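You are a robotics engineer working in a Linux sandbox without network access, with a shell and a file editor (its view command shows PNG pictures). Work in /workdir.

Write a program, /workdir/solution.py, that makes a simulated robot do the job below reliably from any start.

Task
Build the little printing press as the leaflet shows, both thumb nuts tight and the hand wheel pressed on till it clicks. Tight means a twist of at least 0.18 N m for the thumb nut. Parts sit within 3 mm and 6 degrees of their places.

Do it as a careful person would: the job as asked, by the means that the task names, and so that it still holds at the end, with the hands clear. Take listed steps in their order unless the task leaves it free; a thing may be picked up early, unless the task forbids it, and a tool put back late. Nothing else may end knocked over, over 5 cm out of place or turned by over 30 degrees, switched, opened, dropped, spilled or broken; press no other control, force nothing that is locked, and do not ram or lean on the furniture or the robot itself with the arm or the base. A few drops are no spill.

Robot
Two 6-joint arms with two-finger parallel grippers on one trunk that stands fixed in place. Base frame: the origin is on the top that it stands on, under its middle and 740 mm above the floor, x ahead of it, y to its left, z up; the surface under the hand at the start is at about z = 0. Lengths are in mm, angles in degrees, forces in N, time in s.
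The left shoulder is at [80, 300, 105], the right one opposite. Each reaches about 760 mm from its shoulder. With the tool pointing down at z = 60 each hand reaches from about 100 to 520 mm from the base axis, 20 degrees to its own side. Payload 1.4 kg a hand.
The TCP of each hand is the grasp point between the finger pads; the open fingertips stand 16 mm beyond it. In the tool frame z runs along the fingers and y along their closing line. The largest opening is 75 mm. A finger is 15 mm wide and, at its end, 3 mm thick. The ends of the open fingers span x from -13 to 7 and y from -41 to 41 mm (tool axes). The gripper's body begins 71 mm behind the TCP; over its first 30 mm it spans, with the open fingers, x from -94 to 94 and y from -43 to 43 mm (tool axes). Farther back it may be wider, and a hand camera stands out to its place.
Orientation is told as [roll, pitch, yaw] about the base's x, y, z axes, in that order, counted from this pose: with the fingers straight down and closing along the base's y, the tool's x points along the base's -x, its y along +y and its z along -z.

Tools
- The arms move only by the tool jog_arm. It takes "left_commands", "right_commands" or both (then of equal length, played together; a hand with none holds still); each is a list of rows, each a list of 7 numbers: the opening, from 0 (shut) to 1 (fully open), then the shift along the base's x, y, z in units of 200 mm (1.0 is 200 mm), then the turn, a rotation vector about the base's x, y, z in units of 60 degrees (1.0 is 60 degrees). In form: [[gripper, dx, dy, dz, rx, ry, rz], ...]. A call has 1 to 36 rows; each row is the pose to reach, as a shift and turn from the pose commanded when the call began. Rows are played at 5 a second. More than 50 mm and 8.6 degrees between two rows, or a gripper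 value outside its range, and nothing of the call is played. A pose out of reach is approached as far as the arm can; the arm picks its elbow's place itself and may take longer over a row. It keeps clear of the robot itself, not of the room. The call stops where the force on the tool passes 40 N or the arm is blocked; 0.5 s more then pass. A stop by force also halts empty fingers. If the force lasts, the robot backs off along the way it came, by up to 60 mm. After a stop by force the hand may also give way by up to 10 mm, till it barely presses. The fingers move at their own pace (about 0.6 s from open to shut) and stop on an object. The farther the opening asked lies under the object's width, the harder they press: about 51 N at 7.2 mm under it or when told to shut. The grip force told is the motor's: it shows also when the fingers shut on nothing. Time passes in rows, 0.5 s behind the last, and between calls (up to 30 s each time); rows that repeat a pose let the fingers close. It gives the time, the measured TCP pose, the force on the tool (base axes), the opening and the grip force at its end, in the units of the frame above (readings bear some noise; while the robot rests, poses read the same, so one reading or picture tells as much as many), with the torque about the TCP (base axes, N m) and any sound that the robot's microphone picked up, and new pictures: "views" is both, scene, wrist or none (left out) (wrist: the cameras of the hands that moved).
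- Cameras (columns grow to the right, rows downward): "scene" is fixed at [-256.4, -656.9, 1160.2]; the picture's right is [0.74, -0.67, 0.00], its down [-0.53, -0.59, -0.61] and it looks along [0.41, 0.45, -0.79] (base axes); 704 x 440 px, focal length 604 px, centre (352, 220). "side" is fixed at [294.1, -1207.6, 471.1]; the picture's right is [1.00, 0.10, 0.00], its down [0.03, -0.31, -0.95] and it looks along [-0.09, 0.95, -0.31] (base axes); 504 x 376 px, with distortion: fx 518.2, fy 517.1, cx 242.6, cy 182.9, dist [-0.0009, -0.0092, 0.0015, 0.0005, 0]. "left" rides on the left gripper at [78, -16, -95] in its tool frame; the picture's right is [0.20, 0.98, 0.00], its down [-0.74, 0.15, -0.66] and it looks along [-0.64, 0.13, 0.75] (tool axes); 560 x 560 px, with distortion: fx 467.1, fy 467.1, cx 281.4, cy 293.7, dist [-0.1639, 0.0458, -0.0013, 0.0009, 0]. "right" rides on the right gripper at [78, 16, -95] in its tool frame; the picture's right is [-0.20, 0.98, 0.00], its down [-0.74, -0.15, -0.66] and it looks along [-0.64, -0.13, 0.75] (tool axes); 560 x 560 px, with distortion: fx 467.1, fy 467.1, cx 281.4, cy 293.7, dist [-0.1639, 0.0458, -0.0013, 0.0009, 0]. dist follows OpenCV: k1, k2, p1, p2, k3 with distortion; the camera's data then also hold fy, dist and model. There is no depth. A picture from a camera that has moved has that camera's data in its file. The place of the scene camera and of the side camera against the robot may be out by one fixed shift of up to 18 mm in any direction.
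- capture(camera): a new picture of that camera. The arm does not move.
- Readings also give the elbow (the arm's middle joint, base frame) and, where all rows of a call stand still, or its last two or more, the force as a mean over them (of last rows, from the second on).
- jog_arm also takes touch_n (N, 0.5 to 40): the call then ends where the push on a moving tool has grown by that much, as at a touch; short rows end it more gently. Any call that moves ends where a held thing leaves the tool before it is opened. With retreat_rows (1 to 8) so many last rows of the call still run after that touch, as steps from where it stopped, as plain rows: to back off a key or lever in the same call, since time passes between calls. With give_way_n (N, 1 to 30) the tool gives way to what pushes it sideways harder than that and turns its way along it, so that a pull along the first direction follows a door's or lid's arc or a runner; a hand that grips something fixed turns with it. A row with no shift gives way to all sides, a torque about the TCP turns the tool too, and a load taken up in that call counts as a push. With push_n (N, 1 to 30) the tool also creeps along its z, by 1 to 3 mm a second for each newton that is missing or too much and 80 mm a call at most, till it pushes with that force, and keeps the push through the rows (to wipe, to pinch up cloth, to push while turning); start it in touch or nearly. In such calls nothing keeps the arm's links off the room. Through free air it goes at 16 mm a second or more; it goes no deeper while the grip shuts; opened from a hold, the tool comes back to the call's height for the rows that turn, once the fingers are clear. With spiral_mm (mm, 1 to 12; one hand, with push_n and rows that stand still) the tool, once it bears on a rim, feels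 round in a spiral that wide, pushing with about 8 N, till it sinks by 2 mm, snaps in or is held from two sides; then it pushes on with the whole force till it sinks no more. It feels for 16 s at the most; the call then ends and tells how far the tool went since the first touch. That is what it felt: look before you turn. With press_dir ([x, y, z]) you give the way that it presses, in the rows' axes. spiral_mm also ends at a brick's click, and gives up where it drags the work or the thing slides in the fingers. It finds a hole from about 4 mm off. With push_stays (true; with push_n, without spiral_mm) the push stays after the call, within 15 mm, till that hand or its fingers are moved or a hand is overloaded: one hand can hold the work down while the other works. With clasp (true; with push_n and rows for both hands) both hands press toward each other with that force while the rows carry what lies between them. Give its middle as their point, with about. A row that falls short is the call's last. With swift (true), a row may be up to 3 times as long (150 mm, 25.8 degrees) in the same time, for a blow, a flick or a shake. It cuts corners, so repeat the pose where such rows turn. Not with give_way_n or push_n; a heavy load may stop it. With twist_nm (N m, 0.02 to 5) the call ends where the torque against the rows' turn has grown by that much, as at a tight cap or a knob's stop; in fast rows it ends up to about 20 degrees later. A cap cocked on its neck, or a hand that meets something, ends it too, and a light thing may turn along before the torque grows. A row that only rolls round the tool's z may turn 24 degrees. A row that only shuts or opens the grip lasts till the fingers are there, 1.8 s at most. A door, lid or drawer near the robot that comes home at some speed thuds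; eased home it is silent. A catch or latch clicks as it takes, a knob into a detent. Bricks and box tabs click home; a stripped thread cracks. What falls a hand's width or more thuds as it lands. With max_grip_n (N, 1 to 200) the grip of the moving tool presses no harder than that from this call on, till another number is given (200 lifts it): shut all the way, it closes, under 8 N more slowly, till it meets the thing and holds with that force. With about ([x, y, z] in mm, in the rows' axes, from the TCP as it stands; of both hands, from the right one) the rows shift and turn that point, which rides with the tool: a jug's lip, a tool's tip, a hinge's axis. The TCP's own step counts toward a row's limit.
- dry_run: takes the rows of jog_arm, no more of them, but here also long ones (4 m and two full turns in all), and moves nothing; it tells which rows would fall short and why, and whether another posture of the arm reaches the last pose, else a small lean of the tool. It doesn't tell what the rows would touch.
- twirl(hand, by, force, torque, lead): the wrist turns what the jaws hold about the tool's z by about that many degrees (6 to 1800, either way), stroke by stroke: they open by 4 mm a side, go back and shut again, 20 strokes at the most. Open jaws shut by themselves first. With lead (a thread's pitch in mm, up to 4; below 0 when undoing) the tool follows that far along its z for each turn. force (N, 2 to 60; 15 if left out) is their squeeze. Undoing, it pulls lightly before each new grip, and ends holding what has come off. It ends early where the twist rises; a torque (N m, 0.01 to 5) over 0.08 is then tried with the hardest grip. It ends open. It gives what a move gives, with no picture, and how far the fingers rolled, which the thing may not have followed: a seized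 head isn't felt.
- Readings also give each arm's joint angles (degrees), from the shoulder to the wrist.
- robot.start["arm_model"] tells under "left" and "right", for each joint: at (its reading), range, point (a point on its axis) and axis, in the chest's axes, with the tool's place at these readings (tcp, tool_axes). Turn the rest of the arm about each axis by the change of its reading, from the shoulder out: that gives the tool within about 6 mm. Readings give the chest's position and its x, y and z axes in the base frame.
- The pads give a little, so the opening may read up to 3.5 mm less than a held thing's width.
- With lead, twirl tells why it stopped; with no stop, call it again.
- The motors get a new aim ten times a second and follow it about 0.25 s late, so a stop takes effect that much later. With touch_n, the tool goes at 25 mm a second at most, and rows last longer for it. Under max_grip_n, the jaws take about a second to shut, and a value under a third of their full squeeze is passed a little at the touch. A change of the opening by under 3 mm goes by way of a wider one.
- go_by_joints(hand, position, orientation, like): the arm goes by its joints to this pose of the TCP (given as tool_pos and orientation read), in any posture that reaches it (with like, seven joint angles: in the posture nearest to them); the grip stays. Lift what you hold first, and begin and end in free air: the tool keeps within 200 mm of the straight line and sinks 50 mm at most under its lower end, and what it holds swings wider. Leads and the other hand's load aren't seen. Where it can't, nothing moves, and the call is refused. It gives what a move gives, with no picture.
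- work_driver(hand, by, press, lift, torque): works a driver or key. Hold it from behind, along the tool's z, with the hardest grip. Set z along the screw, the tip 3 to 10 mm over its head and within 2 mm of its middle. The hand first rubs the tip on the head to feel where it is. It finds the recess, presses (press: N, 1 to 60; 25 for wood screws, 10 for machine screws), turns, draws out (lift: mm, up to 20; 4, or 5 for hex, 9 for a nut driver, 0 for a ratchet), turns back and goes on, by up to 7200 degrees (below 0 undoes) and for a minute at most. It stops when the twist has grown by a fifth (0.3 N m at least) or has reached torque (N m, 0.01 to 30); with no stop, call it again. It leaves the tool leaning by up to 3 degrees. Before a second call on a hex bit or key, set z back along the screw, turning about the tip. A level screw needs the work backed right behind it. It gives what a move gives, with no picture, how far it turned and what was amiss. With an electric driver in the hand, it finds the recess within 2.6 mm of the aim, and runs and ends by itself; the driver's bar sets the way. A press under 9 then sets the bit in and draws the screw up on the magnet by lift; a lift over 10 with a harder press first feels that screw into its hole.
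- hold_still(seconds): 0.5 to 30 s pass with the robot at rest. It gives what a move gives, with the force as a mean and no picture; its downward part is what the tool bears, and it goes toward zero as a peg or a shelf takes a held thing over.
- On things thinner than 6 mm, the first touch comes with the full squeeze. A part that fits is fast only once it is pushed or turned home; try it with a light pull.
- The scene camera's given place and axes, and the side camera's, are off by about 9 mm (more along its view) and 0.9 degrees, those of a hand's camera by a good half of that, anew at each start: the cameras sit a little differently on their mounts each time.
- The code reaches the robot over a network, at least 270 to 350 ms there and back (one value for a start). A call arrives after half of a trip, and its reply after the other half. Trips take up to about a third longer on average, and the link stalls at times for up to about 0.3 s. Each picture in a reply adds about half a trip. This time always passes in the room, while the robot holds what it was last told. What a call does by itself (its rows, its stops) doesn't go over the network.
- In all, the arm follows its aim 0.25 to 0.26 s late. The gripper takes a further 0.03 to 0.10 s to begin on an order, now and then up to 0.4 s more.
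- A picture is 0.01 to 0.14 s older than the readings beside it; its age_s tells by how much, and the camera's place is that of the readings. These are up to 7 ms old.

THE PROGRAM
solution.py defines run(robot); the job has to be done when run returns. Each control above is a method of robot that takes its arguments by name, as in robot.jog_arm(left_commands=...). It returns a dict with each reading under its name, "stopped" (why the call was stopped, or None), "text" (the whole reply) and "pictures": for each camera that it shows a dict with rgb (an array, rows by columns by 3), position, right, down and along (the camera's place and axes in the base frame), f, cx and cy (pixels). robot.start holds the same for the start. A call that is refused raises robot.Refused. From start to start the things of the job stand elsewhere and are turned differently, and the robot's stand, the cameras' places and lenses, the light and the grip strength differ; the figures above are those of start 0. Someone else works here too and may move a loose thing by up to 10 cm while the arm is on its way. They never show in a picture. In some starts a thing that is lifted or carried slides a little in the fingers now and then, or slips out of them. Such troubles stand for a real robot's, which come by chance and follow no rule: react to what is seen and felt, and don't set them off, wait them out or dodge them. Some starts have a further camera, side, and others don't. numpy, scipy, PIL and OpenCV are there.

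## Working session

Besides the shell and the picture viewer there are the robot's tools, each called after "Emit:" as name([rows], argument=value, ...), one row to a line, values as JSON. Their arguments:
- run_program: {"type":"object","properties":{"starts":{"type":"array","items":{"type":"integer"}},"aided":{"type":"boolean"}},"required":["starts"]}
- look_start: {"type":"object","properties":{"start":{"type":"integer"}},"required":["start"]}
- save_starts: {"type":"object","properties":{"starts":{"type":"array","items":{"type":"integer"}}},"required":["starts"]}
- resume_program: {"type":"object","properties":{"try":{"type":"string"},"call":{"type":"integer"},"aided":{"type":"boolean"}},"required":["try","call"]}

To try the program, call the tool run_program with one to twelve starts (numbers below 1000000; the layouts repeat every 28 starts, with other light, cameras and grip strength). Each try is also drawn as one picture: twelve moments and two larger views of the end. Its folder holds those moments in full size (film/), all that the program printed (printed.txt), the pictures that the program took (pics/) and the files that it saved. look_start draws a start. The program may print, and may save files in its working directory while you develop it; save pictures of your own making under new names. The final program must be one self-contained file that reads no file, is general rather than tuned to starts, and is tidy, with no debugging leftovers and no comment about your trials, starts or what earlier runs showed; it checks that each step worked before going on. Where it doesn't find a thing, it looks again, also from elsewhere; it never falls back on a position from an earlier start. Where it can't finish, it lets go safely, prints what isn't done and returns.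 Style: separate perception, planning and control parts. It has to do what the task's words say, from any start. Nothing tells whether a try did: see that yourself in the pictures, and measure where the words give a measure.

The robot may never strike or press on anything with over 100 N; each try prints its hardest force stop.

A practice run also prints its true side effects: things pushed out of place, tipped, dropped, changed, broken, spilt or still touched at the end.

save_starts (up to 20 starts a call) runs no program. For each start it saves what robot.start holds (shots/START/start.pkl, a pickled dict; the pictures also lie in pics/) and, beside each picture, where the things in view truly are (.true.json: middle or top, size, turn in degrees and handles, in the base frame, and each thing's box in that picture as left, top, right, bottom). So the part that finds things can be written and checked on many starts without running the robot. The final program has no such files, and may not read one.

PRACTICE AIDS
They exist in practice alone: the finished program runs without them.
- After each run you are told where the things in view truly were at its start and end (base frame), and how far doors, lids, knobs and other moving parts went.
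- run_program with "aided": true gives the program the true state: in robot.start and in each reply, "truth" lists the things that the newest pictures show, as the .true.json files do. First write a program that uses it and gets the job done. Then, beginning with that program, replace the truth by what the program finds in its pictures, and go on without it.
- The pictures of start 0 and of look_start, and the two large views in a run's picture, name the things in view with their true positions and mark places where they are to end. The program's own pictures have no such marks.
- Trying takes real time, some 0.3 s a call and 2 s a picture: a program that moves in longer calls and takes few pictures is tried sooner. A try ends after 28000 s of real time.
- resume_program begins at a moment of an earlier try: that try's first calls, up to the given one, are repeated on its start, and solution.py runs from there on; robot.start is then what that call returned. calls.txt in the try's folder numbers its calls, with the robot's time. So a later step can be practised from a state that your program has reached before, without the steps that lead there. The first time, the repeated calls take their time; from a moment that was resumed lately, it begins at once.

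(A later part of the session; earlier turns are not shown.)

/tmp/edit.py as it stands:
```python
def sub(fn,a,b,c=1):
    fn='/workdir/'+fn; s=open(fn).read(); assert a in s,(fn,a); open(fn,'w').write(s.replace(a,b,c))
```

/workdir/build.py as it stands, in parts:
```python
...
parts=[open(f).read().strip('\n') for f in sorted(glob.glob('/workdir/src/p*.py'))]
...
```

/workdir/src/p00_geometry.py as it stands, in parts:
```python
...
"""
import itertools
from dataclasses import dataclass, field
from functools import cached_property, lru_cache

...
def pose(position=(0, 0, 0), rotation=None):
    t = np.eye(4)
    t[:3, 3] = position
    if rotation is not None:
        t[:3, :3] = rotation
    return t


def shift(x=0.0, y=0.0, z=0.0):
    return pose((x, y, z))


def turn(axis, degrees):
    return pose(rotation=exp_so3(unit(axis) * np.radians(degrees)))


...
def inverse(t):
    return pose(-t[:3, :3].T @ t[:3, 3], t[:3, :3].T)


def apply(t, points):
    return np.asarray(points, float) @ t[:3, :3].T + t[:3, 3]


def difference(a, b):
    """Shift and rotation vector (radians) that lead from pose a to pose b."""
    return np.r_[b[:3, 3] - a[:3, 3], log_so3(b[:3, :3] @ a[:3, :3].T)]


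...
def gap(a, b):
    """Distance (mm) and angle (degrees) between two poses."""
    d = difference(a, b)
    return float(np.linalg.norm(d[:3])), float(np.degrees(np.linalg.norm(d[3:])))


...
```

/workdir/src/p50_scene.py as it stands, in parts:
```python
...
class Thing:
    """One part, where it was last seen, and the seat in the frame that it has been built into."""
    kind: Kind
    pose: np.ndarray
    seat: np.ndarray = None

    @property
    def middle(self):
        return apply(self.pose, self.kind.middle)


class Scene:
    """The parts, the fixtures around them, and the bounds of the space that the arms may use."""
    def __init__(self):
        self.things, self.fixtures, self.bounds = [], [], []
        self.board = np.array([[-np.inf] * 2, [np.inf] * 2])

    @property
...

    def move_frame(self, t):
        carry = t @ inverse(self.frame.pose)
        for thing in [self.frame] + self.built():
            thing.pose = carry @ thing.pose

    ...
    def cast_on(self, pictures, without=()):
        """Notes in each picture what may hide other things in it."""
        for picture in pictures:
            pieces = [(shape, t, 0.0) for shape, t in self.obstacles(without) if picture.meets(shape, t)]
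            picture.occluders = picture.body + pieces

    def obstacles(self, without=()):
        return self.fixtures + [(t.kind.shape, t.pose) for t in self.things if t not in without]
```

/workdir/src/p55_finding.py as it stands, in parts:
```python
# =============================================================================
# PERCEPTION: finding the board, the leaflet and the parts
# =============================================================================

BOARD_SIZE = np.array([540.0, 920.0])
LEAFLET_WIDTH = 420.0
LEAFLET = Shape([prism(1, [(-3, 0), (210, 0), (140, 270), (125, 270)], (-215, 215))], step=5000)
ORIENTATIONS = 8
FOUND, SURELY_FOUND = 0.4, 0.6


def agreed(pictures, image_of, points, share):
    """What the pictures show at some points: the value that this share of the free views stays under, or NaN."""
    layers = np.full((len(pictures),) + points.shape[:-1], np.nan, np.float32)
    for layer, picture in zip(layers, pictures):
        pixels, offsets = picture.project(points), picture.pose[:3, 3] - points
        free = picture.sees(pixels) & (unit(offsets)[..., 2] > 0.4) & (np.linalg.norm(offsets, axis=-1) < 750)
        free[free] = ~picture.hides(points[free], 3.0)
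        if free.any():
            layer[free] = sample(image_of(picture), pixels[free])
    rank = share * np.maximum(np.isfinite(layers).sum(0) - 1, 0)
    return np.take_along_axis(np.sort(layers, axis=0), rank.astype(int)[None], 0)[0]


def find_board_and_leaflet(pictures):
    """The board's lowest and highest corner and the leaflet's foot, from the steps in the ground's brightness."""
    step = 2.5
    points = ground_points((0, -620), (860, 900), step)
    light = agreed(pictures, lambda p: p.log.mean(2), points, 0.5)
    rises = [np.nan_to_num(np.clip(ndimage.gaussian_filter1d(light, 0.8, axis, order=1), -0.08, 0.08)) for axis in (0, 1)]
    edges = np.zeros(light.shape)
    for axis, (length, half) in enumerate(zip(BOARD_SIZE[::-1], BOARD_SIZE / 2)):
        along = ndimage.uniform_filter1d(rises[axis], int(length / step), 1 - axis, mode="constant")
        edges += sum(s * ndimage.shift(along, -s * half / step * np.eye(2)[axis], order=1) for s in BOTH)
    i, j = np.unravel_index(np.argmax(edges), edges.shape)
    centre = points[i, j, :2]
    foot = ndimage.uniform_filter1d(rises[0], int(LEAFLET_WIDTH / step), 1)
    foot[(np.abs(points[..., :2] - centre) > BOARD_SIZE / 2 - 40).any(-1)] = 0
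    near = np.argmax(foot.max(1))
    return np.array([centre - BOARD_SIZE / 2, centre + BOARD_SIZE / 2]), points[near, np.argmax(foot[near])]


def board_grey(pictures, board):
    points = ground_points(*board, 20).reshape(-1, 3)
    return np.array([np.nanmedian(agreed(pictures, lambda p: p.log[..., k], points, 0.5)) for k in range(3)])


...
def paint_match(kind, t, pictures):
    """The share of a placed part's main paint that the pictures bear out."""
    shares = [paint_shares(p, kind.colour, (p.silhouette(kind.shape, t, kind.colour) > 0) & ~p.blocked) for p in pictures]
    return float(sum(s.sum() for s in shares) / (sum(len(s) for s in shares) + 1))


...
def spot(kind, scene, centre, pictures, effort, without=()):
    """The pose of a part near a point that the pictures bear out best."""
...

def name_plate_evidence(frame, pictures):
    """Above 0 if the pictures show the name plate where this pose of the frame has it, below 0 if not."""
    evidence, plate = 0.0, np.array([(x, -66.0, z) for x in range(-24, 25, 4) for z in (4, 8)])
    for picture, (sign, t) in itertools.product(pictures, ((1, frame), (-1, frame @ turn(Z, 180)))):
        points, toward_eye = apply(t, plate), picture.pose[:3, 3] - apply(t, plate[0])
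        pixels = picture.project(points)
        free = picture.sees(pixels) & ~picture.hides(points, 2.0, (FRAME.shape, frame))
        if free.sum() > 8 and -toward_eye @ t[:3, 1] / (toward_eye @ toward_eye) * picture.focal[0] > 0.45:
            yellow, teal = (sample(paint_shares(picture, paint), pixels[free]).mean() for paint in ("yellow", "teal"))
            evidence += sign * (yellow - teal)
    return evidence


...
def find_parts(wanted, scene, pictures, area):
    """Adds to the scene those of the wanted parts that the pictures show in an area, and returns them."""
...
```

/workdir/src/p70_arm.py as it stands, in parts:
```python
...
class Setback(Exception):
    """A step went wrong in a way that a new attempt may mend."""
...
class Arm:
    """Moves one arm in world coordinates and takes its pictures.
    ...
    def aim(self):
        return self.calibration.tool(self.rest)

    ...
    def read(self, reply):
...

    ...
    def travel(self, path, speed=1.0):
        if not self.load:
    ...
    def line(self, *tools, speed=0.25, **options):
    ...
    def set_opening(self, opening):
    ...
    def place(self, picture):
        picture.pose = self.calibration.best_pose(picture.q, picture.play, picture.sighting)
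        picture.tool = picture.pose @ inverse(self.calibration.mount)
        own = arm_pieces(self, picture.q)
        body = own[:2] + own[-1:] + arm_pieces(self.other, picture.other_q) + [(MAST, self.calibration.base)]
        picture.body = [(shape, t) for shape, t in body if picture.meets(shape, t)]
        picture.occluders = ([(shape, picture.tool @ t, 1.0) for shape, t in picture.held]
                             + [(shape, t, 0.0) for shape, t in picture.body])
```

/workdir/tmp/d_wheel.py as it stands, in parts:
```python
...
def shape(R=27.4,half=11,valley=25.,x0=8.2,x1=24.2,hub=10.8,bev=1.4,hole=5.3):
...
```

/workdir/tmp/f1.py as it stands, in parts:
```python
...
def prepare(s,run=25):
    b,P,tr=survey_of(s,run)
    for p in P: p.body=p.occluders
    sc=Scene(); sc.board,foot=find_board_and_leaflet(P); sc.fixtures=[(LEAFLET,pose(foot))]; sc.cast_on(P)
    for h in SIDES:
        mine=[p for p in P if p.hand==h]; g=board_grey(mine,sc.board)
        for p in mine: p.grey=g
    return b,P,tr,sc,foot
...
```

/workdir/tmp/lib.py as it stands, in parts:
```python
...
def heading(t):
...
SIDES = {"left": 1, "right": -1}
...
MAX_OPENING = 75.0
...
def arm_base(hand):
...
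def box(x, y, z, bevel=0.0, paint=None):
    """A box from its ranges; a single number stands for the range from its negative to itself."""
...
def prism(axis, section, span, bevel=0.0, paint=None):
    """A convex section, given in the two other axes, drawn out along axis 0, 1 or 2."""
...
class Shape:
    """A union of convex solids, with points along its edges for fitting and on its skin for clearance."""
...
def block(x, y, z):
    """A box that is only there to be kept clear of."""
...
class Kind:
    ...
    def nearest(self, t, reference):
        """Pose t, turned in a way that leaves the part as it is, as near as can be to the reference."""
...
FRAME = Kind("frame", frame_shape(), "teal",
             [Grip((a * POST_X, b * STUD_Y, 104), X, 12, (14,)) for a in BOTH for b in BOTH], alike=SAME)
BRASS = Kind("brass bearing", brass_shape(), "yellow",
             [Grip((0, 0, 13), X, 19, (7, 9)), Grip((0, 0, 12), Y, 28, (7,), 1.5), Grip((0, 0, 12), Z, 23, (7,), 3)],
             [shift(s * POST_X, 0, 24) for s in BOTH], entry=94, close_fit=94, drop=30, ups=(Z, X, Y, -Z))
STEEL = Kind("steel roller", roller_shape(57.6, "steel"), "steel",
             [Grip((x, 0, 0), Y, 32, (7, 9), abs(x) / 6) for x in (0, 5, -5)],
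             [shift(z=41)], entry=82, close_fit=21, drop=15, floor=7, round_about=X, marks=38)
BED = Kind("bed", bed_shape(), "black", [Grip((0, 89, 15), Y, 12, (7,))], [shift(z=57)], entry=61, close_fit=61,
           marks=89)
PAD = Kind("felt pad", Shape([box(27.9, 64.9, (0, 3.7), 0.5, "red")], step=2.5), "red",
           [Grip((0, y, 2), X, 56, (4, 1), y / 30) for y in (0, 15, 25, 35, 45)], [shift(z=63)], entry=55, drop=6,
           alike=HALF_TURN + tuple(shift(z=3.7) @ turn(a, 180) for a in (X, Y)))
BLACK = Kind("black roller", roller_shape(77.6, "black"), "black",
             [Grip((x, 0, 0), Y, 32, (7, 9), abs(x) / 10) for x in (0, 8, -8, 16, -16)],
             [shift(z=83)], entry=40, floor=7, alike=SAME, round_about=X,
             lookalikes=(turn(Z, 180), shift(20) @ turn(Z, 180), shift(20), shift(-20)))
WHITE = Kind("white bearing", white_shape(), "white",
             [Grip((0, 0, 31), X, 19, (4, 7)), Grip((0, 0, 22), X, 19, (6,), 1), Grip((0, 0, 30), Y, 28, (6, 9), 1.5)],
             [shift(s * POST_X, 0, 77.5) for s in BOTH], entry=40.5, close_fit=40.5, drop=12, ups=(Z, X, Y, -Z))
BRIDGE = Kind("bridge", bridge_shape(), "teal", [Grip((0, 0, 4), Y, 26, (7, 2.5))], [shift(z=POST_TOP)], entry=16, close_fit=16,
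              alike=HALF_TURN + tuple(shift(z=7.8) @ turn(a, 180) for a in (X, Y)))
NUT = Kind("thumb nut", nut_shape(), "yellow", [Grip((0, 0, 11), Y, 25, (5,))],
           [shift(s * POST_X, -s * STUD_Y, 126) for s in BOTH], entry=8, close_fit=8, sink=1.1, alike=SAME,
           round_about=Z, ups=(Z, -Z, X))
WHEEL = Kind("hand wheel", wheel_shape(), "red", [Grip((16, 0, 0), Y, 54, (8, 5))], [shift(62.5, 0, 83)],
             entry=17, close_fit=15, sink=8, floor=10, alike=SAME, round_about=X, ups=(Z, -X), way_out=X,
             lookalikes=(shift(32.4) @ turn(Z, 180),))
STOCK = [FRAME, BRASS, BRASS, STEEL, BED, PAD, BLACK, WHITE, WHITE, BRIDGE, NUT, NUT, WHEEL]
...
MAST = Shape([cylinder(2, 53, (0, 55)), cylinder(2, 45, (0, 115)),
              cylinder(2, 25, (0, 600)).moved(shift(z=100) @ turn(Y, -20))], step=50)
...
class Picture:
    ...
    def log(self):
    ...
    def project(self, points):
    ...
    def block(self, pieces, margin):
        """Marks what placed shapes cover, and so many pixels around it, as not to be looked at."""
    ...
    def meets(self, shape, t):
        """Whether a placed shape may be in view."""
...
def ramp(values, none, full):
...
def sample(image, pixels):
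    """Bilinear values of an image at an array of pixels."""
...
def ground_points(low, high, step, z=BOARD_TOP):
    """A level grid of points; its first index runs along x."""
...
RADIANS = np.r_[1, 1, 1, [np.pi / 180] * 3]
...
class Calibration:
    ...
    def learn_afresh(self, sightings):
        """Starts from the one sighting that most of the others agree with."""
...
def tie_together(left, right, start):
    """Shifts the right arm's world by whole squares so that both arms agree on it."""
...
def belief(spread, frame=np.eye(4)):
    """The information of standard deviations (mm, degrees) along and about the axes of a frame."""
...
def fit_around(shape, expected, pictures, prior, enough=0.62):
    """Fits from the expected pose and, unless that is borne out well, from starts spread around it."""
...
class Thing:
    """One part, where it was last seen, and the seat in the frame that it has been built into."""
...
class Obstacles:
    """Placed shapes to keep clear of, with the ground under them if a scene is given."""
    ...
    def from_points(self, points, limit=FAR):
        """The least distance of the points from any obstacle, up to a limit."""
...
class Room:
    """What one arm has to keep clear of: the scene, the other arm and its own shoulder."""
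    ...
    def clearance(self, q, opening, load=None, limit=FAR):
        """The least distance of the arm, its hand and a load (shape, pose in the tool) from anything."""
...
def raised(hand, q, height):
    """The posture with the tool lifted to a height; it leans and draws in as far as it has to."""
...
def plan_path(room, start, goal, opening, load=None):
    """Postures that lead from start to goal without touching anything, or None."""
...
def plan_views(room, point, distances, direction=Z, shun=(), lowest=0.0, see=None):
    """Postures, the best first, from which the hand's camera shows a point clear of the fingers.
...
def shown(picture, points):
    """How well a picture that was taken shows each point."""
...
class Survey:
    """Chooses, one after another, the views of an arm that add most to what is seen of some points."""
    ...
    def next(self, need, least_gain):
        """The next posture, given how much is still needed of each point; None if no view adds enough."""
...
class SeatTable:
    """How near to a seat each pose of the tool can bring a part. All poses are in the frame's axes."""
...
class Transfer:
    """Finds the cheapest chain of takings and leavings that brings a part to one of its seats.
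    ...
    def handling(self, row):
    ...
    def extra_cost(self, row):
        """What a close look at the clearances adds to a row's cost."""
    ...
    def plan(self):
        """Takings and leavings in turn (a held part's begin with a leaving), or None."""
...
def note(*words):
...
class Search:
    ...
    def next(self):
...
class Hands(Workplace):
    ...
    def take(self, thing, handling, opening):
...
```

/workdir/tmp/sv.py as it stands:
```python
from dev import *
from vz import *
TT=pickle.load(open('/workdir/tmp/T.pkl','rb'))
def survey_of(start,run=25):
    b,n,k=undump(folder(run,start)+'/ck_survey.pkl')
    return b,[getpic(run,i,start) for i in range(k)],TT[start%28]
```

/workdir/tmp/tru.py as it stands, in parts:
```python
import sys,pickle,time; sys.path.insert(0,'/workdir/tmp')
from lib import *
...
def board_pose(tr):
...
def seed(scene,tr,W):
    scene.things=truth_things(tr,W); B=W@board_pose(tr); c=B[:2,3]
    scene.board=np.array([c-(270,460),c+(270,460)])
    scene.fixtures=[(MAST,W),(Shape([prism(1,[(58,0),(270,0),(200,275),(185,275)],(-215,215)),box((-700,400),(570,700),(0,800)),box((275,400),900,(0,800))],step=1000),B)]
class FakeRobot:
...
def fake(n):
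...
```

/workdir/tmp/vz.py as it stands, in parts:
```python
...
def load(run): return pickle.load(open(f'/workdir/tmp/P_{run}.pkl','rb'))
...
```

```bash
cd /workdir && python3 - <<'E'
import sys; sys.path.insert(0,'/workdir/tmp')
from edit import sub
f='src/p55_finding.py'
sub(f,'''def board_grey(''','''def find_side_wall(pictures, base, board):
    """How far to the left of an arm's base frame the table is free: up to the dark seam at the wall's foot."""
    step, edge = 4.0, apply(inverse(base), [[x, board[1, 1], 0] for x in board[:, 0]])[:, 1].max()
    points = apply(base, ground_points((150, edge + 20), (600, edge + 300), step)) * (1, 1, 0)
    rises = np.ma.masked_invalid(np.diff(agreed(pictures, lambda p: p.log.mean(2), points, 0.5)))
    seam = ndimage.gaussian_filter1d(np.ma.median(rises, 0).filled(0), 1.5, order=1)
    return edge + 20 + step * np.argmax(seam) * (seam.max() > 0.02)


def board_grey(''')
sub(f,'''    return np.array([np.nanmedian(agreed(pictures, lambda p: p.log[..., k], points, 0.5)) for k in range(3)])''',
'''    return np.median(np.vstack([sample(p.log, p.project(points[shown(p, points) > 0.3])) for p in pictures]), 0)''')
sub(f,'''def name_plate_evidence(frame, pictures):''','''def settle_pose(thing, scene, pictures):
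    """The best fit of a lying thing to close pictures, whichever way it may be turned."""
    kind = thing.kind
    fit = fit_around(kind.shape, thing.pose, pictures, belief((6, 6, 2.5, 5, 5, 10)))
    fit.score *= ramp(paint_match(kind, fit.pose, pictures), 0.2, 0.5)
    for effort, enough in ((1, 1.0 if kind.small or kind.lookalikes else SURELY_FOUND), (2, SURELY_FOUND)):
        if fit.score < enough:
            rival = spot(kind, scene, thing.middle, pictures, effort, [thing])
            fit = rival if rival.score > fit.score + 0.01 else fit
    return fit


def name_plate_evidence(frame, pictures):''')
sub(f,'''    evidence, plate = 0.0, np.array([(x, -66.0, z) for x in range(-24, 25, 4) for z in (4, 8)])
''','''    evidence = 0.0
''')
sub(f,'apply(t, plate), picture.pose[:3, 3] - apply(t, plate[0])','apply(t, NAME_PLATE), picture.pose[:3, 3] - apply(t, NAME_PLATE[0])')
sub(f,'''ORIENTATIONS = 8
''','''NAME_PLATE = np.array([(x, -66.0, z) for x in range(-24, 25, 4) for z in (4, 8)])
ORIENTATIONS = 8
''')
sub('src/p50_scene.py','''            picture.occluders = picture.body + pieces''','''            picture.occluders = picture.robot + pieces''')
sub('src/p50_scene.py','''        self.things, self.fixtures, self.bounds = [], [], []
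''','''        self.things, self.fixtures, self.bounds = [], [], []
        self.carried = []
''') if False else None
sub('src/p50_scene.py','''    seat: np.ndarray = None
''','''    seat: np.ndarray = None
    held: bool = False
''')
sub('src/p50_scene.py','if t not in without]','if t not in without and not t.held]')
sub('src/p50_scene.py','''    def move_frame(self''','''    def missing(self):
        return list((Counter(STOCK) - Counter(t.kind for t in self.things)).elements())

    def move_frame(self''')
sub('src/p00_geometry.py','import itertools\n','import itertools\nfrom collections import Counter\n')
sub('src/p70_arm.py','''        picture.body = [(shape, t) for shape, t in body if picture.meets(shape, t)]
        picture.occluders = ([(shape, picture.tool @ t, 1.0) for shape, t in picture.held]
                             + [(shape, t, 0.0) for shape, t in picture.body])''','''        picture.robot = ([(shape, picture.tool @ t, 1.0) for shape, t in picture.held]
                         + [(shape, t, 0.0) for shape, t in body if picture.meets(shape, t)])
        picture.occluders, picture.grey = picture.robot, self.lens.grey''')
sub('tmp/f1.py','p.body=p.occluders','p.robot=p.occluders')
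s=open('src/p80_eyes.py').read()
open('src/p80_eyes.py','w').write('''# =============================================================================
# CONTROL: going about and looking
# =============================================================================

TALLEST_PART = 150.0
WORK_AREA = np.array([[20.0, -440.0], [590.0, 690.0]])
LOW_SPACE = (block((-200, 900), 1200, (0, TALLEST_PART)), np.eye(4))
UNSEEN = [(block((500, 900), 1200, (0, 900)), np.eye(4)), (block(900, (560, 900), (0, 900)), np.eye(4))]
WELL_SEEN = 0.42


class Workplace:
    """The two arms in their scene: planned moves, pictures, and what these tell of the parts."""

    def __init__(self, robot):
        self.robot, self.scene, self.area = robot, Scene(), WORK_AREA
        self.arms = left, right = [Arm(robot, hand) for hand in SIDES]
        left.other, right.other = right, left

    def try_to_go(self, arm, goal, alone=True):
        """Moves an arm to a posture along a clear path, if there is one, once the other arm is out of the way."""
        if alone:
            self.park(arm.other)
        path = plan_path(Room(arm, self.scene), arm.rest, goal, arm.opening, arm.carried)
        if path is not None:
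            arm.travel(path, 0.6 if arm.load else 1.0)
        return path is not None

    def go(self, arm, goal, alone=True):
        if not self.try_to_go(arm, goal, alone):
            raise Setback(f"the {arm.hand} arm has no clear way")

    def park(self, arm):
        if not arm.parked:
            self.go(arm, arm.parking, alone=False)

    def open_hand(self, arm):
        if arm.grip < 1 and not arm.load and Room(arm, self.scene).clearance(arm.q, MAX_OPENING) > 5:
            arm.set_opening(MAX_OPENING)

    def look(self, arm):
        picture = arm.look()
        self.scene.cast_on([picture])
        return picture

    def cover(self, arm, points, pictures, take, need=2.0, detail=36):
        """Adds pictures until each point is shown well enough, as far as the arm can show it."""
        need = need - sum((shown(p, points) for p in pictures), np.zeros(len(points)))
        survey = Survey(Room(arm, self.scene, other_q=arm.other.parking), points)
        while (q := survey.next(np.maximum(need, 0), len(points) / detail)) is not None:
            if self.try_to_go(arm, q):
                self.open_hand(arm)
                pictures.append(take(arm))
                need -= shown(pictures[-1], points)

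    def calibrate(self):
        """Calibrates both arms and returns pictures of all that they reach, taken from above any part."""
        self.scene.fixtures, self.scene.bounds = [(MAST, np.eye(4))], [LOW_SPACE] + UNSEEN
        for arm in self.arms:
            arm.line(shift(z=TALLEST_PART - 8 - arm.aim[2, 3]) @ arm.aim, speed=0.5)
            arm.travel([arm.rest, raised(arm.hand, arm.rest, TALLEST_PART + 55), arm.parking])
        points, pictures = ground_points(*self.area, 20).reshape(-1, 3), {arm: [] for arm in self.arms}
        for arm, taken in pictures.items():
            for need in (2, 4, 6):
                if len(arm.calibration.sightings) < 6:
                    self.cover(arm, points[SIDES[arm.hand] * (points[:, 1] - 100) > -80], taken, Arm.capture, need)
                    arm.calibration.learn_afresh([p.sighting for p in taken if p.sighting is not None])
            if len(arm.calibration.sightings) < 3:
                raise Setback(f"the {arm.hand} camera does not show the grid of the work board")
        tie_together(*[arm.calibration for arm in self.arms], self.robot.start)
        for arm, taken in pictures.items():
            for picture in taken:
                arm.place(picture)
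        return pictures

    def map_out(self, taken):
        """Finds the board, the leaflet and the walls in each arm's pictures; returns all the pictures."""
        scene, base, pictures = self.scene, self.arms[0].calibration.base, sum(taken.values(), [])
        scene.board, foot = find_board_and_leaflet(pictures)
        scene.fixtures = [(MAST, base), (LEAFLET, pose(foot))]
        scene.cast_on(pictures)
        for arm in self.arms:
            arm.lens.grey[:] = board_grey(taken[arm], scene.board)
        wall = find_side_wall(pictures, base, scene.board)
        scene.bounds = [LOW_SPACE, (block((-10, 400), 1200, (0, 900)), shift(scene.board[1, 0])),
                        (block(900, (-15, 400), (0, 900)), base @ shift(y=wall))]
        self.area = np.array([[WORK_AREA[0, 0], scene.board[0, 1] - 130], [WORK_AREA[1, 0], wall - 20]])
        return pictures

    def take_stock(self):
        """Finds all that the work needs, then frees the space down to the table for the arms."""
        scene, pictures = self.scene, self.map_out(self.calibrate())
        find_parts(STOCK, scene, pictures, self.area)
        if scene.missing():
            self.search(scene.missing(), self.area, pictures, need=3, detail=150)
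        if FRAME in scene.missing():
            raise Setback("the frame is not to be seen")
        right = min([scene.board[0, 1] - 95] + [t.middle[1] - 120 for t in scene.things])
        scene.bounds = scene.bounds[1:] + [(block((130, 900), (-600, 0), (0, 130)), shift(y=right))]
        self.orient_frame(pictures)

    def search(self, kinds, area, pictures, need=2.0, detail=36):
        """Looks over an area, adding to the pictures, and returns those of the parts that lie in it."""
        area = np.clip(area, *self.area)
        points = ground_points(*area, 20).reshape(-1, 3)
        points = points[[Obstacles(self.scene.fixtures).from_points(p[None], 1) > 0 for p in points]]
        for arm in self.arms_near(points.mean(0)):
            self.cover(arm, points, pictures, self.look, need, detail)
        return find_parts(kinds, self.scene, pictures, area) if pictures else []

    def seek(self, kind, near):
        """A part that has gone astray, looked for ever farther from a point."""
        pictures = []
        for radius, need, detail in ((130, 2, 12), (130, 4, 36), (300, 2.5, 36), (1500, 3, 150)):
            for thing in self.search([kind], near[:2] + [[-radius], [radius]], pictures, need, detail):
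                if self.look_over(thing):
                    return thing
                self.scene.things.remove(thing)
        raise Setback(f"the {kind.name} is not to be found")

    def arms_near(self, point):
        return sorted(self.arms, key=lambda a: np.linalg.norm(point - arm_base(a.hand)) + 130 * a.parked)

    def view(self, point, distance, earlier=(), direction=Z, see=None, arm=None):
        """A picture of a point, from another side than the earlier pictures."""
        shun = [p.pose[:3, 3] - point for p in earlier]
        for arm in [arm, arm.other] if arm else self.arms_near(point):
            room = Room(arm, self.scene, other_q=arm.other.parking)
            views = plan_views(room, point, distance * np.array([1, 0.85, 0.7, 1.25, 1.6]), direction, shun, see=see)
            for q, _ in itertools.islice(views, 4):
                if self.try_to_go(arm, q):
                    self.open_hand(arm)
                    return self.look(arm)
        raise Setback("there is no place to look from")

    def look_over(self, thing, arm=None):
        """Looks at a lying thing from close by and brings its pose up to date; False if it is not there."""
        kind, pictures = thing.kind, []
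        top = thing.middle + (apply(thing.pose, kind.shape.corners)[:, 2].max() + 3 - thing.middle[2]) * Z
        for count in range(1, 4):
            pictures.append(self.view(thing.middle, 120 + 1.3 * kind.radius, pictures, see=top[None], arm=arm))
            if count > 1:
                self.scene.cast_on(pictures, [thing])
                fit = settle_pose(thing, self.scene, pictures)
                note("look over", kind.name, fit.score, fit.support, difference(thing.pose, fit.pose) / RADIANS)
                if not 0.25 < fit.score < 0.55:
                    break
        if fit.score > WELL_SEEN:
            self.update(thing, fit.pose)
        return fit.score > WELL_SEEN

    def locate(self, thing, arm=None):
        """A lying thing as it lies now, or one of its kind if it has gone."""
        if self.look_over(thing, arm):
            return thing
        self.scene.things.remove(thing)
        return self.seek(thing.kind, thing.middle)

    def update(self, thing, t):
        if thing.kind is FRAME:
            self.scene.move_frame(min((t, t @ turn(Z, 180)), key=lambda option: gap(option, thing.pose)[1]))
        else:
            thing.pose = thing.kind.nearest(t, thing.pose)

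    def orient_frame(self, pictures):
        """Tells the frame's front from its back by the name plate."""
        frame, views = self.locate(self.scene.frame), []
        for side in [turn(Z, 180 * k) for k in range(6)]:
            evidence = name_plate_evidence(frame.pose, pictures + views)
            note("name plate", evidence)
            if abs(evidence) > 1.5:
                break
            plate, outward = apply(frame.pose @ side, NAME_PLATE), -(frame.pose @ side)[:3, 1]
            with suppress(Setback):
                views.append(self.view(plate.mean(0), 190, views, outward + Z, plate + 2 * outward))
        if evidence < 0:
            frame.pose = frame.pose @ turn(Z, 180)
''')
sub('src/p00_geometry.py','from dataclasses','from contextlib import suppress\nfrom dataclasses')
sub('src/p70_arm.py','''    @property
    def carried(self):''','''    @property
    def parked(self):
        return np.abs(self.q - self.parking).max() < 0.1

    @property
    def carried(self):''')
E
cat > tmp/tru_patch.py <<'E'
E
python3 - <<'E'
import sys; sys.path.insert(0,'/workdir/tmp')
from edit import sub
sub('tmp/tru.py','''    scene.fixtures=[(MAST,W),(Shape([prism(1,[(58,0),(270,0),(200,275),(185,275)],(-215,215)),box((-700,400),(570,700),(0,800)),box((275,400),900,(0,800))],step=1000),B)]''',
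'''    scene.fixtures=[(MAST,W),(LEAFLET,B@shift(66,0,6))]
    wall=max(645,apply(board_pose(tr),[(-270,460,0),(270,460,0)])[:,1].max()+72); right=min([scene.board[0,1]-95]+[t.middle[1]-120 for t in scene.things])
    scene.bounds=[(block((-10,400),1200,(0,900)),shift(scene.board[1,0])),(block(900,(-15,400),(0,900)),W@shift(y=wall)),(block((130,900),(-600,0),(0,130)),shift(y=right))]''')
E
python3 build.py; cd tmp; export OMP_NUM_THREADS=1; timeout 575 python3 t1.py
```

```text
 0 rL324  bra:l15/15/3 bra:l7/24/4 ste:l22/14/3 bed:l7/0/8 fel:l29/5/2 bla:r22/0/7 whi:r29/0/3 whi:r22/0/4 bri:r22/3/3 thu:l15/0/5 thu:r22/0/4 han:r7/0/8 13s
 1 rL226  bra:l7/18/3 bra:l22/24/3 ste:l22/14/3 bed:l7/0/8 fel:l29/5/2 bla:r16/0/3 whi:l15/0/5 whi:r22/0/4 bri:rl0/0/8 thu:l15/0/5 thu:r29/0/5 han:r14/0/8 15s
 2 rL306  bra:l7/15/4 BRA:NONE ste:l22/14/3 bed:l7/0/8 FEL:NONE bla:ll14/0/7 whi:l14/9/3 whi:l15/1/3 bri:l22/0/8 thu:l15/0/5 thu:l15/0/5 han:rl21/4/2 14s
 3 rL311  BRA:NONE bra:ll0/12/4 ste:l22/14/3 bed:l7/0/8 fel:ll0/5/3 bla:r16/0/3 whi:lr29/0/3 whi:r29/0/3 BRI:NONE thu:l22/0/4 thu:l29/0/4 han:r16/0/5 15s
 4 rL362  bra:l15/24/3 bra:l7/18/3 ste:l22/14/3 bed:l7/0/8 fel:l29/5/2 bla:l15/0/7 whi:l22/0/4 whi:l22/0/4 BRI:NONE thu:rl15/0/5 thu:l22/0/4 han:rl7/0/7 7s
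 5 rL364  bra:l15/24/3 bra:l7/18/3 ste:l22/14/3 bed:l7/0/8 fel:l29/5/2 bla:l0/0/3 whi:l22/0/4 whi:l15/0/5 bri:l37/0/8 thu:l15/0/5 thu:l37/0/5 han:ll0/0/8 10s
 6 rL206  bra:l7/24/4 bra:l7/18/3 ste:l21/13/3 bed:l7/0/8 fel:ll0/5/3 bla:ll14/0/7 whi:r22/0/4 whi:r37/0/3 bri:r22/0/8 thu:l15/0/5 thu:l7/0/6 HAN:NONE 13s
 7 rL325  bra:l7/24/4 bra:l15/15/3 ste:l22/14/3 BED:NONE fel:l29/5/2 bla:l7/4/3 whi:r29/0/3 whi:l15/0/5 bri:r30/0/8 thu:r22/0/4 thu:r29/0/4 han:r33/0/4 6s
 8 rL348  bra:l15/15/3 bra:l14/24/3 ste:l21/13/3 bed:l7/0/8 fel:l29/5/2 bla:l15/0/7 whi:l15/0/5 whi:ll22/0/4 BRI:NONE thu:l15/0/5 thu:l15/0/5 han:r21/0/8 12s
 9 rL275  bra:l0/12/4 bra:l14/15/4 ste:l22/14/3 bed:l7/0/8 fel:l37/5/2 bla:ll15/0/7 whi:l7/0/5 whi:rl22/0/4 bri:l14/0/8 thu:l29/0/4 thu:l15/0/5 han:l7/0/7 10s
10 rL338  bra:rl7/15/3 bra:l15/24/3 ste:l22/14/3 bed:l7/0/8 fel:l29/5/2 bla:r16/0/3 whi:r22/0/4 whi:r22/0/4 BRI:NONE thu:l22/0/4 thu:r29/0/5 han:r14/0/8 12s
11 rL254  bra:l22/24/3 bra:l15/15/3 ste:l21/13/3 bed:l7/0/8 fel:ll0/2/3 bla:l15/0/7 whi:l37/0/3 whi:rl15/0/5 bri:r37/0/8 thu:l15/0/5 thu:l22/0/4 han:rl7/0/7 9s
12 rL204  bra:l7/18/3 bra:l15/27/3 ste:l22/14/3 bed:l7/0/8 fel:l37/5/2 bla:r26/0/3 whi:l15/0/5 whi:ll15/0/5 bri:r37/0/8 thu:r37/0/3 thu:l7/0/6 han:r14/0/8 13s
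13 rL181  bra:l22/27/5 bra:l0/24/4 ste:l21/13/3 bed:l7/0/8 fel:ll0/2/3 bla:l0/1/3 whi:l15/0/5 whi:l7/1/3 bri:r30/0/8 thu:r22/0/4 thu:l15/0/5 han:rl0/0/8 9s
14 rL348  bra:l15/15/3 bra:l15/24/3 ste:l22/14/3 bed:l7/0/8 fel:l29/5/2 bla:l15/0/7 whi:l15/0/5 whi:l22/0/4 BRI:NONE thu:l15/0/5 thu:l15/0/5 han:r21/0/8 7s
15 rL361  bra:ll7/24/4 bra:ll22/15/4 ste:l21/13/3 bed:l7/0/8 fel:l29/5/2 bla:l16/0/3 whi:l15/1/3 whi:l15/0/5 bri:r45/0/8 thu:l22/0/6 thu:rl22/0/4 han:ll7/0/7 9s
16 rL150  bra:l14/15/4 bra:lr37/9/3 ste:l21/13/3 bed:l7/0/8 fel:ll0/2/3 bla:r21/0/3 whi:l15/1/3 whi:r29/0/3 bri:l37/0/8 thu:l15/0/5 thu:r37/0/5 HAN:NONE 15s
17 rL282  bra:l15/15/3 bra:l7/24/4 ste:l21/13/3 BED:NONE fel:l29/5/2 bla:l15/0/7 whi:l15/0/5 WHI:NONE bri:r37/0/8 thu:l7/0/6 thu:l15/0/5 han:r22/3/2 10s
18 rL370  bra:l15/15/3 bra:r29/21/3 ste:l22/14/3 bed:l7/0/8 fel:l29/5/2 bla:r22/0/7 WHI:NONE whi:l29/0/3 bri:r22/0/8 thu:l15/0/5 thu:r22/0/4 han:r22/3/2 10s
19 rL387  bra:l15/24/3 bra:l22/15/4 ste:l22/14/3 bed:l14/0/8 fel:l29/5/2 bla:l15/0/7 whi:l15/0/5 whi:l22/0/4 bri:r30/0/8 thu:l15/0/5 thu:l22/0/4 HAN:NONE 5s
20 rL267  bra:l7/24/4 bra:l15/15/3 ste:l22/14/3 bed:l7/0/8 fel:l29/5/2 bla:l7/4/3 whi:r22/0/4 whi:l15/0/5 bri:r14/0/5 thu:l15/0/5 thu:r22/0/4 han:r7/0/7 8s
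21 rL232  bra:l7/21/4 bra:l7/18/3 ste:l21/13/3 bed:l7/0/8 fel:ll0/5/3 bla:l7/4/3 whi:lr37/0/3 whi:r29/0/3 bri:l37/0/8 thu:l7/0/6 thu:l22/0/4 han:r22/0/8 10s
22 rL356  bra:l15/15/3 bra:l15/24/3 ste:l22/14/3 bed:l7/0/8 fel:l29/5/2 bla:l15/0/7 whi:rl15/0/5 whi:l15/0/5 bri:rl0/0/8 thu:rl15/0/5 thu:l15/0/5 han:r26/0/4 7s
23 rL421  bra:l15/24/3 bra:ll22/15/4 ste:l22/14/3 bed:l7/0/8 fel:l29/5/2 bla:l22/0/7 whi:l22/0/4 whi:l29/0/3 bri:r30/0/8 thu:l15/0/5 thu:l22/0/4 HAN:NONE 6s
24 rL395  bra:l22/27/4 bra:l7/18/3 ste:l22/14/3 bed:l7/0/8 fel:l29/5/2 bla:ll14/0/7 whi:l22/0/4 whi:l22/0/4 BRI:NONE thu:l22/0/4 thu:l15/0/5 han:rl30/0/3 6s
25 rL414  bra:l37/9/3 bra:l22/24/3 ste:l22/14/3 bed:ll7/0/8 fel:l37/5/2 bla:r22/0/7 whi:l30/0/3 whi:r22/0/4 bri:r14/0/5 thu:l22/0/4 THU:NONE han:r7/0/8 29s
26 rL192  bra:lr37/9/3 bra:l14/15/4 ste:l21/13/3 bed:l7/0/8 fel:ll0/5/3 bla:l7/4/3 whi:lr37/0/3 whi:r29/0/3 bri:rl0/0/8 THU:NONE thu:l15/0/5 han:r16/0/8 9s
27 rL326  bra:l7/24/4 bra:l0/24/4 ste:l22/14/3 bed:l7/0/8 fel:l29/5/2 bla:ll14/0/7 whi:r37/0/3 whi:l37/0/3 bri:r37/0/8 thu:l15/0/5 thu:l15/0/5 han:rl30/0/3 8s
```

```bash
cd /workdir
cat > tmp/t5.py <<'E'
"""why a transfer has no plan. usage: t5.py layout:kind[index] ..."""
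from tru import *
from multiprocessing import Pool
def one(spec):
    n,name=spec.split(':'); idx=int(name[3:] or 0); arms,sc=fake(int(n)); filled=[]
    for kind in (BRASS,STEEL,BED,PAD,BLACK,WHITE,BRIDGE,NUT,WHEEL):
        things=[t for t in sc.things if t.kind is kind]
        while len(things)<len(kind.seats): things.append(Thing(kind,shift(300,-20,6))); sc.things.append(things[-1])
        for i,(th,seat) in enumerate(zip(things,kind.seats)):
            if kind.name[:3]==name[:3] and i==idx:
                tb=SeatTable(kind,seat,filled); tr=Transfer(arms,sc,th,[tb]); out=f'{spec} at{th.middle.round()} yaw{heading(th.pose):.0f} frame{sc.frame.pose[:2,3].round()} yaw{heading(sc.frame.pose):.0f}'
                near=sorted((round(Obstacles([(t.kind.shape,t.pose)]).from_points(apply(th.pose,kind.shape.skin))),t.kind.name[:5]) for t in sc.things if t is not th)[:2]; out+=f' near{near}'
                for st in (0,1):
                    rows=np.flatnonzero(np.array(tr.rows['station'])==st); rows=rows[::len(rows)//250+1]
                    ok=[r for r in rows if np.isfinite(tr.extra_cost(r))]
                    out+=f'\n    st{st} rows{len(rows)} ok '+str(dict(Counter((tr.handling(r).arm.hand[0],tr.handling(r).grasp.width) for r in ok)))
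                return out
            th.pose=sc.frame.pose@seat; th.seat=seat; filled=filled+[(kind,seat)]
if __name__=='__main__':
    with Pool(2) as p:
        for o in p.imap(one,sys.argv[1:]): print(o,flush=True)
E
cd tmp; export OMP_NUM_THREADS=1; python3 t5.py 2:bra1 2:fel 3:bra0 3:bri 4:bri 8:bri 10:bri 14:bri 24:bri 6:han 16:han 19:han 23:han 7:bed 17:bed 17:whi1 18:whi0 25:thu1 26:thu0
```

```text
2:bra1 at[162. 237.  18.] yaw-170 frame[366. 300.] yaw-172 near[(22, 'thumb'), (30, 'bed')]
    st0 rows60 ok {}
    st1 rows56 ok {('l', 19): 34, ('r', 19): 2}
2:fel at[358. 513.  16.] yaw-90 frame[366. 300.] yaw-172 near[(30, 'bed'), (30, 'black')]
    st0 rows147 ok {('l', 56): 130}
    st1 rows191 ok {('l', 56): 11}
3:bra0 at[160. 275.  16.] yaw99 frame[306. 109.] yaw139 near[(30, 'bed'), (30, 'black')]
    st0 rows24 ok {}
    st1 rows53 ok {('l', 19): 23, ('r', 19): 12}
3:bri at[ 424. -255.   18.] yaw-90 frame[306. 109.] yaw139 near[(30, 'bed'), (30, 'black')]
    st0 rows82 ok {('r', 26): 80}
    st1 rows38 ok {('l', 26): 36}
4:bri at[ 464. -204.   18.] yaw-90 frame[414. 222.] yaw64 near[(30, 'bed'), (30, 'black')]
    st0 rows76 ok {('r', 26): 76}
    st1 rows49 ok {('l', 26): 35, ('r', 26): 10}
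8:bri at[ 463. -187.   18.] yaw-90 frame[386. 177.] yaw-56 near[(30, 'bed'), (30, 'black')]
    st0 rows74 ok {('r', 26): 74}
    st1 rows36 ok {('l', 26): 34}
10:bri at[ 425. -291.   18.] yaw-90 frame[311.  73.] yaw150 near[(30, 'bed'), (30, 'black')]
    st0 rows84 ok {('r', 26): 82}
    st1 rows36 ok {('l', 26): 34}
14:bri at[ 434. -183.   18.] yaw-90 frame[393. 200.] yaw-60 near[(30, 'bed'), (30, 'black')]
    st0 rows76 ok {('r', 26): 74}
    st1 rows36 ok {('l', 26): 34}
24:bri at[ 443. -175.   18.] yaw-90 frame[416. 128.] yaw102 near[(30, 'bed'), (30, 'black')]
    st0 rows72 ok {('r', 26): 70}
    st1 rows52 ok {('l', 26): 36, ('r', 26): 10}
6:han at[ 260. -249.   33.] yaw-90 frame[165. 122.] yaw110 near[(30, 'bed'), (30, 'black')]
    st0 rows157 ok {('l', 54): 8, ('r', 54): 114}
    st1 rows87 ok {}
16:han at[ 291. -181.   33.] yaw-90 frame[167. 194.] yaw179 near[(30, 'bed'), (30, 'black')]
    st0 rows147 ok {('l', 54): 24, ('r', 54): 99}
    st1 rows138 ok {}
19:han at[ 289. -183.   33.] yaw-90 frame[380.  81.] yaw16 near[(30, 'bed'), (30, 'black')]
    st0 rows147 ok {('l', 54): 24, ('r', 54): 95}
    st1 rows152 ok {}
23:han at[ 339. -233.   33.] yaw-90 frame[413.  69.] yaw16 near[(30, 'bed'), (30, 'black')]
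    st0 rows145 ok {('l', 54): 11, ('r', 54): 105}
    st1 rows136 ok {}
7:bed at[398. 519.  22.] yaw66 frame[320. 105.] yaw12 near[(30, 'black'), (30, 'brass')]
    st0 rows5 ok {('l', 12): 2}
    st1 rows12 ok {('l', 12): 4}
17:bed at[413. 625.  21.] yaw-139 frame[317. 184.] yaw-90 near[(30, 'black'), (30, 'brass')]
    st0 rows0 ok {}
    st1 rows12 ok {('l', 12): 8}
17:whi1 at[449. 186.  26.] yaw114 frame[317. 184.] yaw-90 near[(21, 'bed'), (30, 'black')]
    st0 rows42 ok {}
    st1 rows141 ok {('l', 19): 30, ('r', 19): 30}
18:whi0 at[458.  38.  26.] yaw-154 frame[349.  68.] yaw-90 near[(17, 'bed'), (30, 'black')]
    st0 rows71 ok {}
    st1 rows134 ok {('l', 19): 30, ('r', 19): 32}
25:thu1 at[300. -20.  14.] yaw0 frame[361.  15.] yaw167 near[(-6, 'frame'), (21, 'brass')]
    st0 rows145 ok {}
    st1 rows147 ok {('l', 25): 80, ('r', 25): 51}
26:thu0 at[505. 172.  14.] yaw-81 frame[213. 183.] yaw-34 near[(30, 'bed'), (30, 'black')]
    st0 rows108 ok {('l', 25): 75}
    st1 rows42 ok {('r', 25): 13}
```

```bash
cd /workdir && python3 - <<'E'
import sys; sys.path.insert(0,'/workdir/tmp')
from tru import *
T=pickle.load(open('/workdir/tmp/T.pkl','rb'))
for n in range(28):
    tr=T[n]; B=inverse(board_pose(tr)); f=[t for t in tr if t['name']=='press frame'][0]; b=[t for t in tr if t['name']=='press bed']
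    print(n,'F',apply(B,f['centre']).round().astype(int),int(f['yaw']),'tilt',f['tilt'],'bed',*[(np.array(x['centre']).astype(int).tolist(),int(x['yaw']),x['tilt']) for x in b],end=' | ' if n%2==0 else '\n')
E
ls runs/015_start1; cat runs/015_start1/printed.txt | tail -5; grep -n "frame" runs/015_start1/dev.txt | tail -12 | cut -c1-200
```

```text
0 F [-97  56  73] -180 tilt 0 bed ([346, 365, 25], 92, 0) | 1 F [-248   20   73] 179 tilt 0 bed ([355, 529, 23], -143, 7)
2 F [-30  42  73] -172 tilt 0 bed ([430, 610, 22], -128, 3) | 3 F [-129   28   73] 142 tilt 0 bed ([370, 495, 24], 140, 4)
4 F [-62  91  73] 64 tilt 0 bed ([377, 519, 25], -79, 0) | 5 F [-27   9  73] 97 tilt 0 bed ([377, 572, 23], -130, 4)
6 F [-227  -11   73] 110 tilt 0 bed ([368, 565, 22], 155, 6) | 7 F [-153    7   73] 12 tilt 0 bed ([398, 519, 22], 66, 3)
8 F [-87  29  73] -56 tilt 0 bed ([319, 541, 24], 62, 4) | 9 F [-84 -36  73] 19 tilt 0 bed ([190, 636, 21], 120, 4)
10 F [-126   29   73] 153 tilt 0 bed ([328, 495, 21], 43, 6) | 11 F [-185   28   73] 58 tilt 0 bed ([479, 498, 24], 88, 9)
12 F [-245   42   73] -160 tilt 0 bed ([265, 496, 21], 103, 4) | 13 F [-264    7   73] 76 tilt 0 bed ([283, 566, 24], -50, 4)
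14 F [-50  48  73] -62 tilt 0 bed ([381, 509, 25], -92, 0) | 15 F [-56  -9  73] 77 tilt 0 bed ([458, 610, 23], 13, 9)
16 F [-261   -5   73] 177 tilt 0 bed ([404, 614, 22], 30, 6) | 17 F [-110    0   73] -94 tilt 0 bed ([456, 595, 21], -143, 7)
18 F [-110    0   73] -92 tilt 0 bed ([313, 420, 24], 129, 4) | 19 F [ -43 -117   73] 16 tilt 0 bed ([316, 611, 22], 167, 6)
20 F [-224  -18   73] 9 tilt 0 bed ([323, 493, 23], 36, 7) | 21 F [-220   -5   73] -41 tilt 0 bed ([358, 582, 25], 98, 0)
22 F [-38  71  73] -77 tilt 0 bed ([295, 587, 20], -29, 5) | 23 F [-60 -79  73] 16 tilt 0 bed ([266, 496, 21], -95, 4)
24 F [-35 -33  73] 104 tilt 0 bed ([295, 614, 21], -15, 6) | 25 F [ -59 -102   73] 166 tilt 0 bed ([369, 541, 17], -24, 0)
26 F [-260  -15   73] -34 tilt 0 bed ([374, 606, 22], -15, 5) | 27 F [-87 -42  73] 91 tilt 0 bed ([405, 615, 20], -168, 5)
P
calls.txt
ck_bed.pkl
ck_frame.pkl
ck_steel.pkl
dev.txt
film
film.png
log.pkl
pics
printed.txt
solution.py
5:[55 5/22s] closed force [-0.5, -0.4, 1.1] [0.07, -0.02, 0.04] open 31.2 54.3 tool [296.38 299.75  28.93] [('press frame', [211.0, 137.0, 73.0], 179.0, 0), ('steel roller', [266.0, 316.0, 22.0], -179
7:[57 5/25s] lifted force [0.1, 0.6, -4.1] [-0.07, -0.01, -0.01] open 31.2 54.0 tool [295.4  298.45  71.32] [('press frame', [211.0, 137.0, 73.0], 179.0, 0), ('steel roller', [265.0, 315.0, 65.0], -17
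9:[59 5/28s] held force [-0.4, 1.0, -3.4] [-0.05, -0.04, -0.02] open 31.2 54.6 tool [295.65 298.39  71.1 ] [('press frame', [211.0, 137.0, 73.0], 179.0, 0), ('steel roller', [265.0, 315.0, 65.0], -177
15:[81 8/58s] closed force [0.6, 0.1, 3.3] [0.29, 0.49, -0.12] open 12.0 54.0 tool [445.1  443.72  37.71] [('press frame', [211.0, 137.0, 73.0], 179.0, 0), ('steel roller', [266.0, 315.0, 22.0], -179.
17:[83 8/61s] lifted force [-0.4, 0.5, -3.9] [-0.12, -0.14, 0.02] open 11.8 53.6 tool [446.92 442.83  75.91] [('press frame', [211.0, 137.0, 73.0], 179.0, 0), ('steel roller', [266.0, 315.0, 22.0], -1
19:[85 8/64s] held force [-0.3, -0.3, -3.3] [-0.09, -0.08, 0.01] open 11.8 53.3 tool [447.02 442.73  75.63] [('press frame', [211.0, 137.0, 73.0], 179.0, 0), ('steel roller', [266.0, 315.0, 22.0], -17
21:[98 10/83s] frame True [0.1 2.9 0.1 0.4]
25:[108 12/99s] closed force [1.3, -0.9, 2.1] [0.06, 0.16, -0.07] open 11.9 54.0 tool [190.29 106.82 110.82] [('press frame', [211.0, 137.0, 73.0], 179.0, 0), ('steel roller', [266.0, 315.0, 22.0], -1
27:[110 12/104s] lifted force [-0.9, 2.4, -22.2] [-0.16, 0.79, 0.04] open 12.0 54.2 tool [177.69 113.56 130.58] [('press frame', [193.0, 142.0, 85.0], 179.0, 8), ('steel roller', [266.0, 315.0, 22.0],
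29:[112 12/109s] held force [-0.9, 2.1, -22.0] [-0.15, 0.81, 0.05] open 12.0 53.8 tool [177.69 113.56 130.58] [('press frame', [193.0, 142.0, 85.0], 179.0, 8), ('steel roller', [266.0, 315.0, 22.0], -
30:[122 13/126s] CK frame call 122
```

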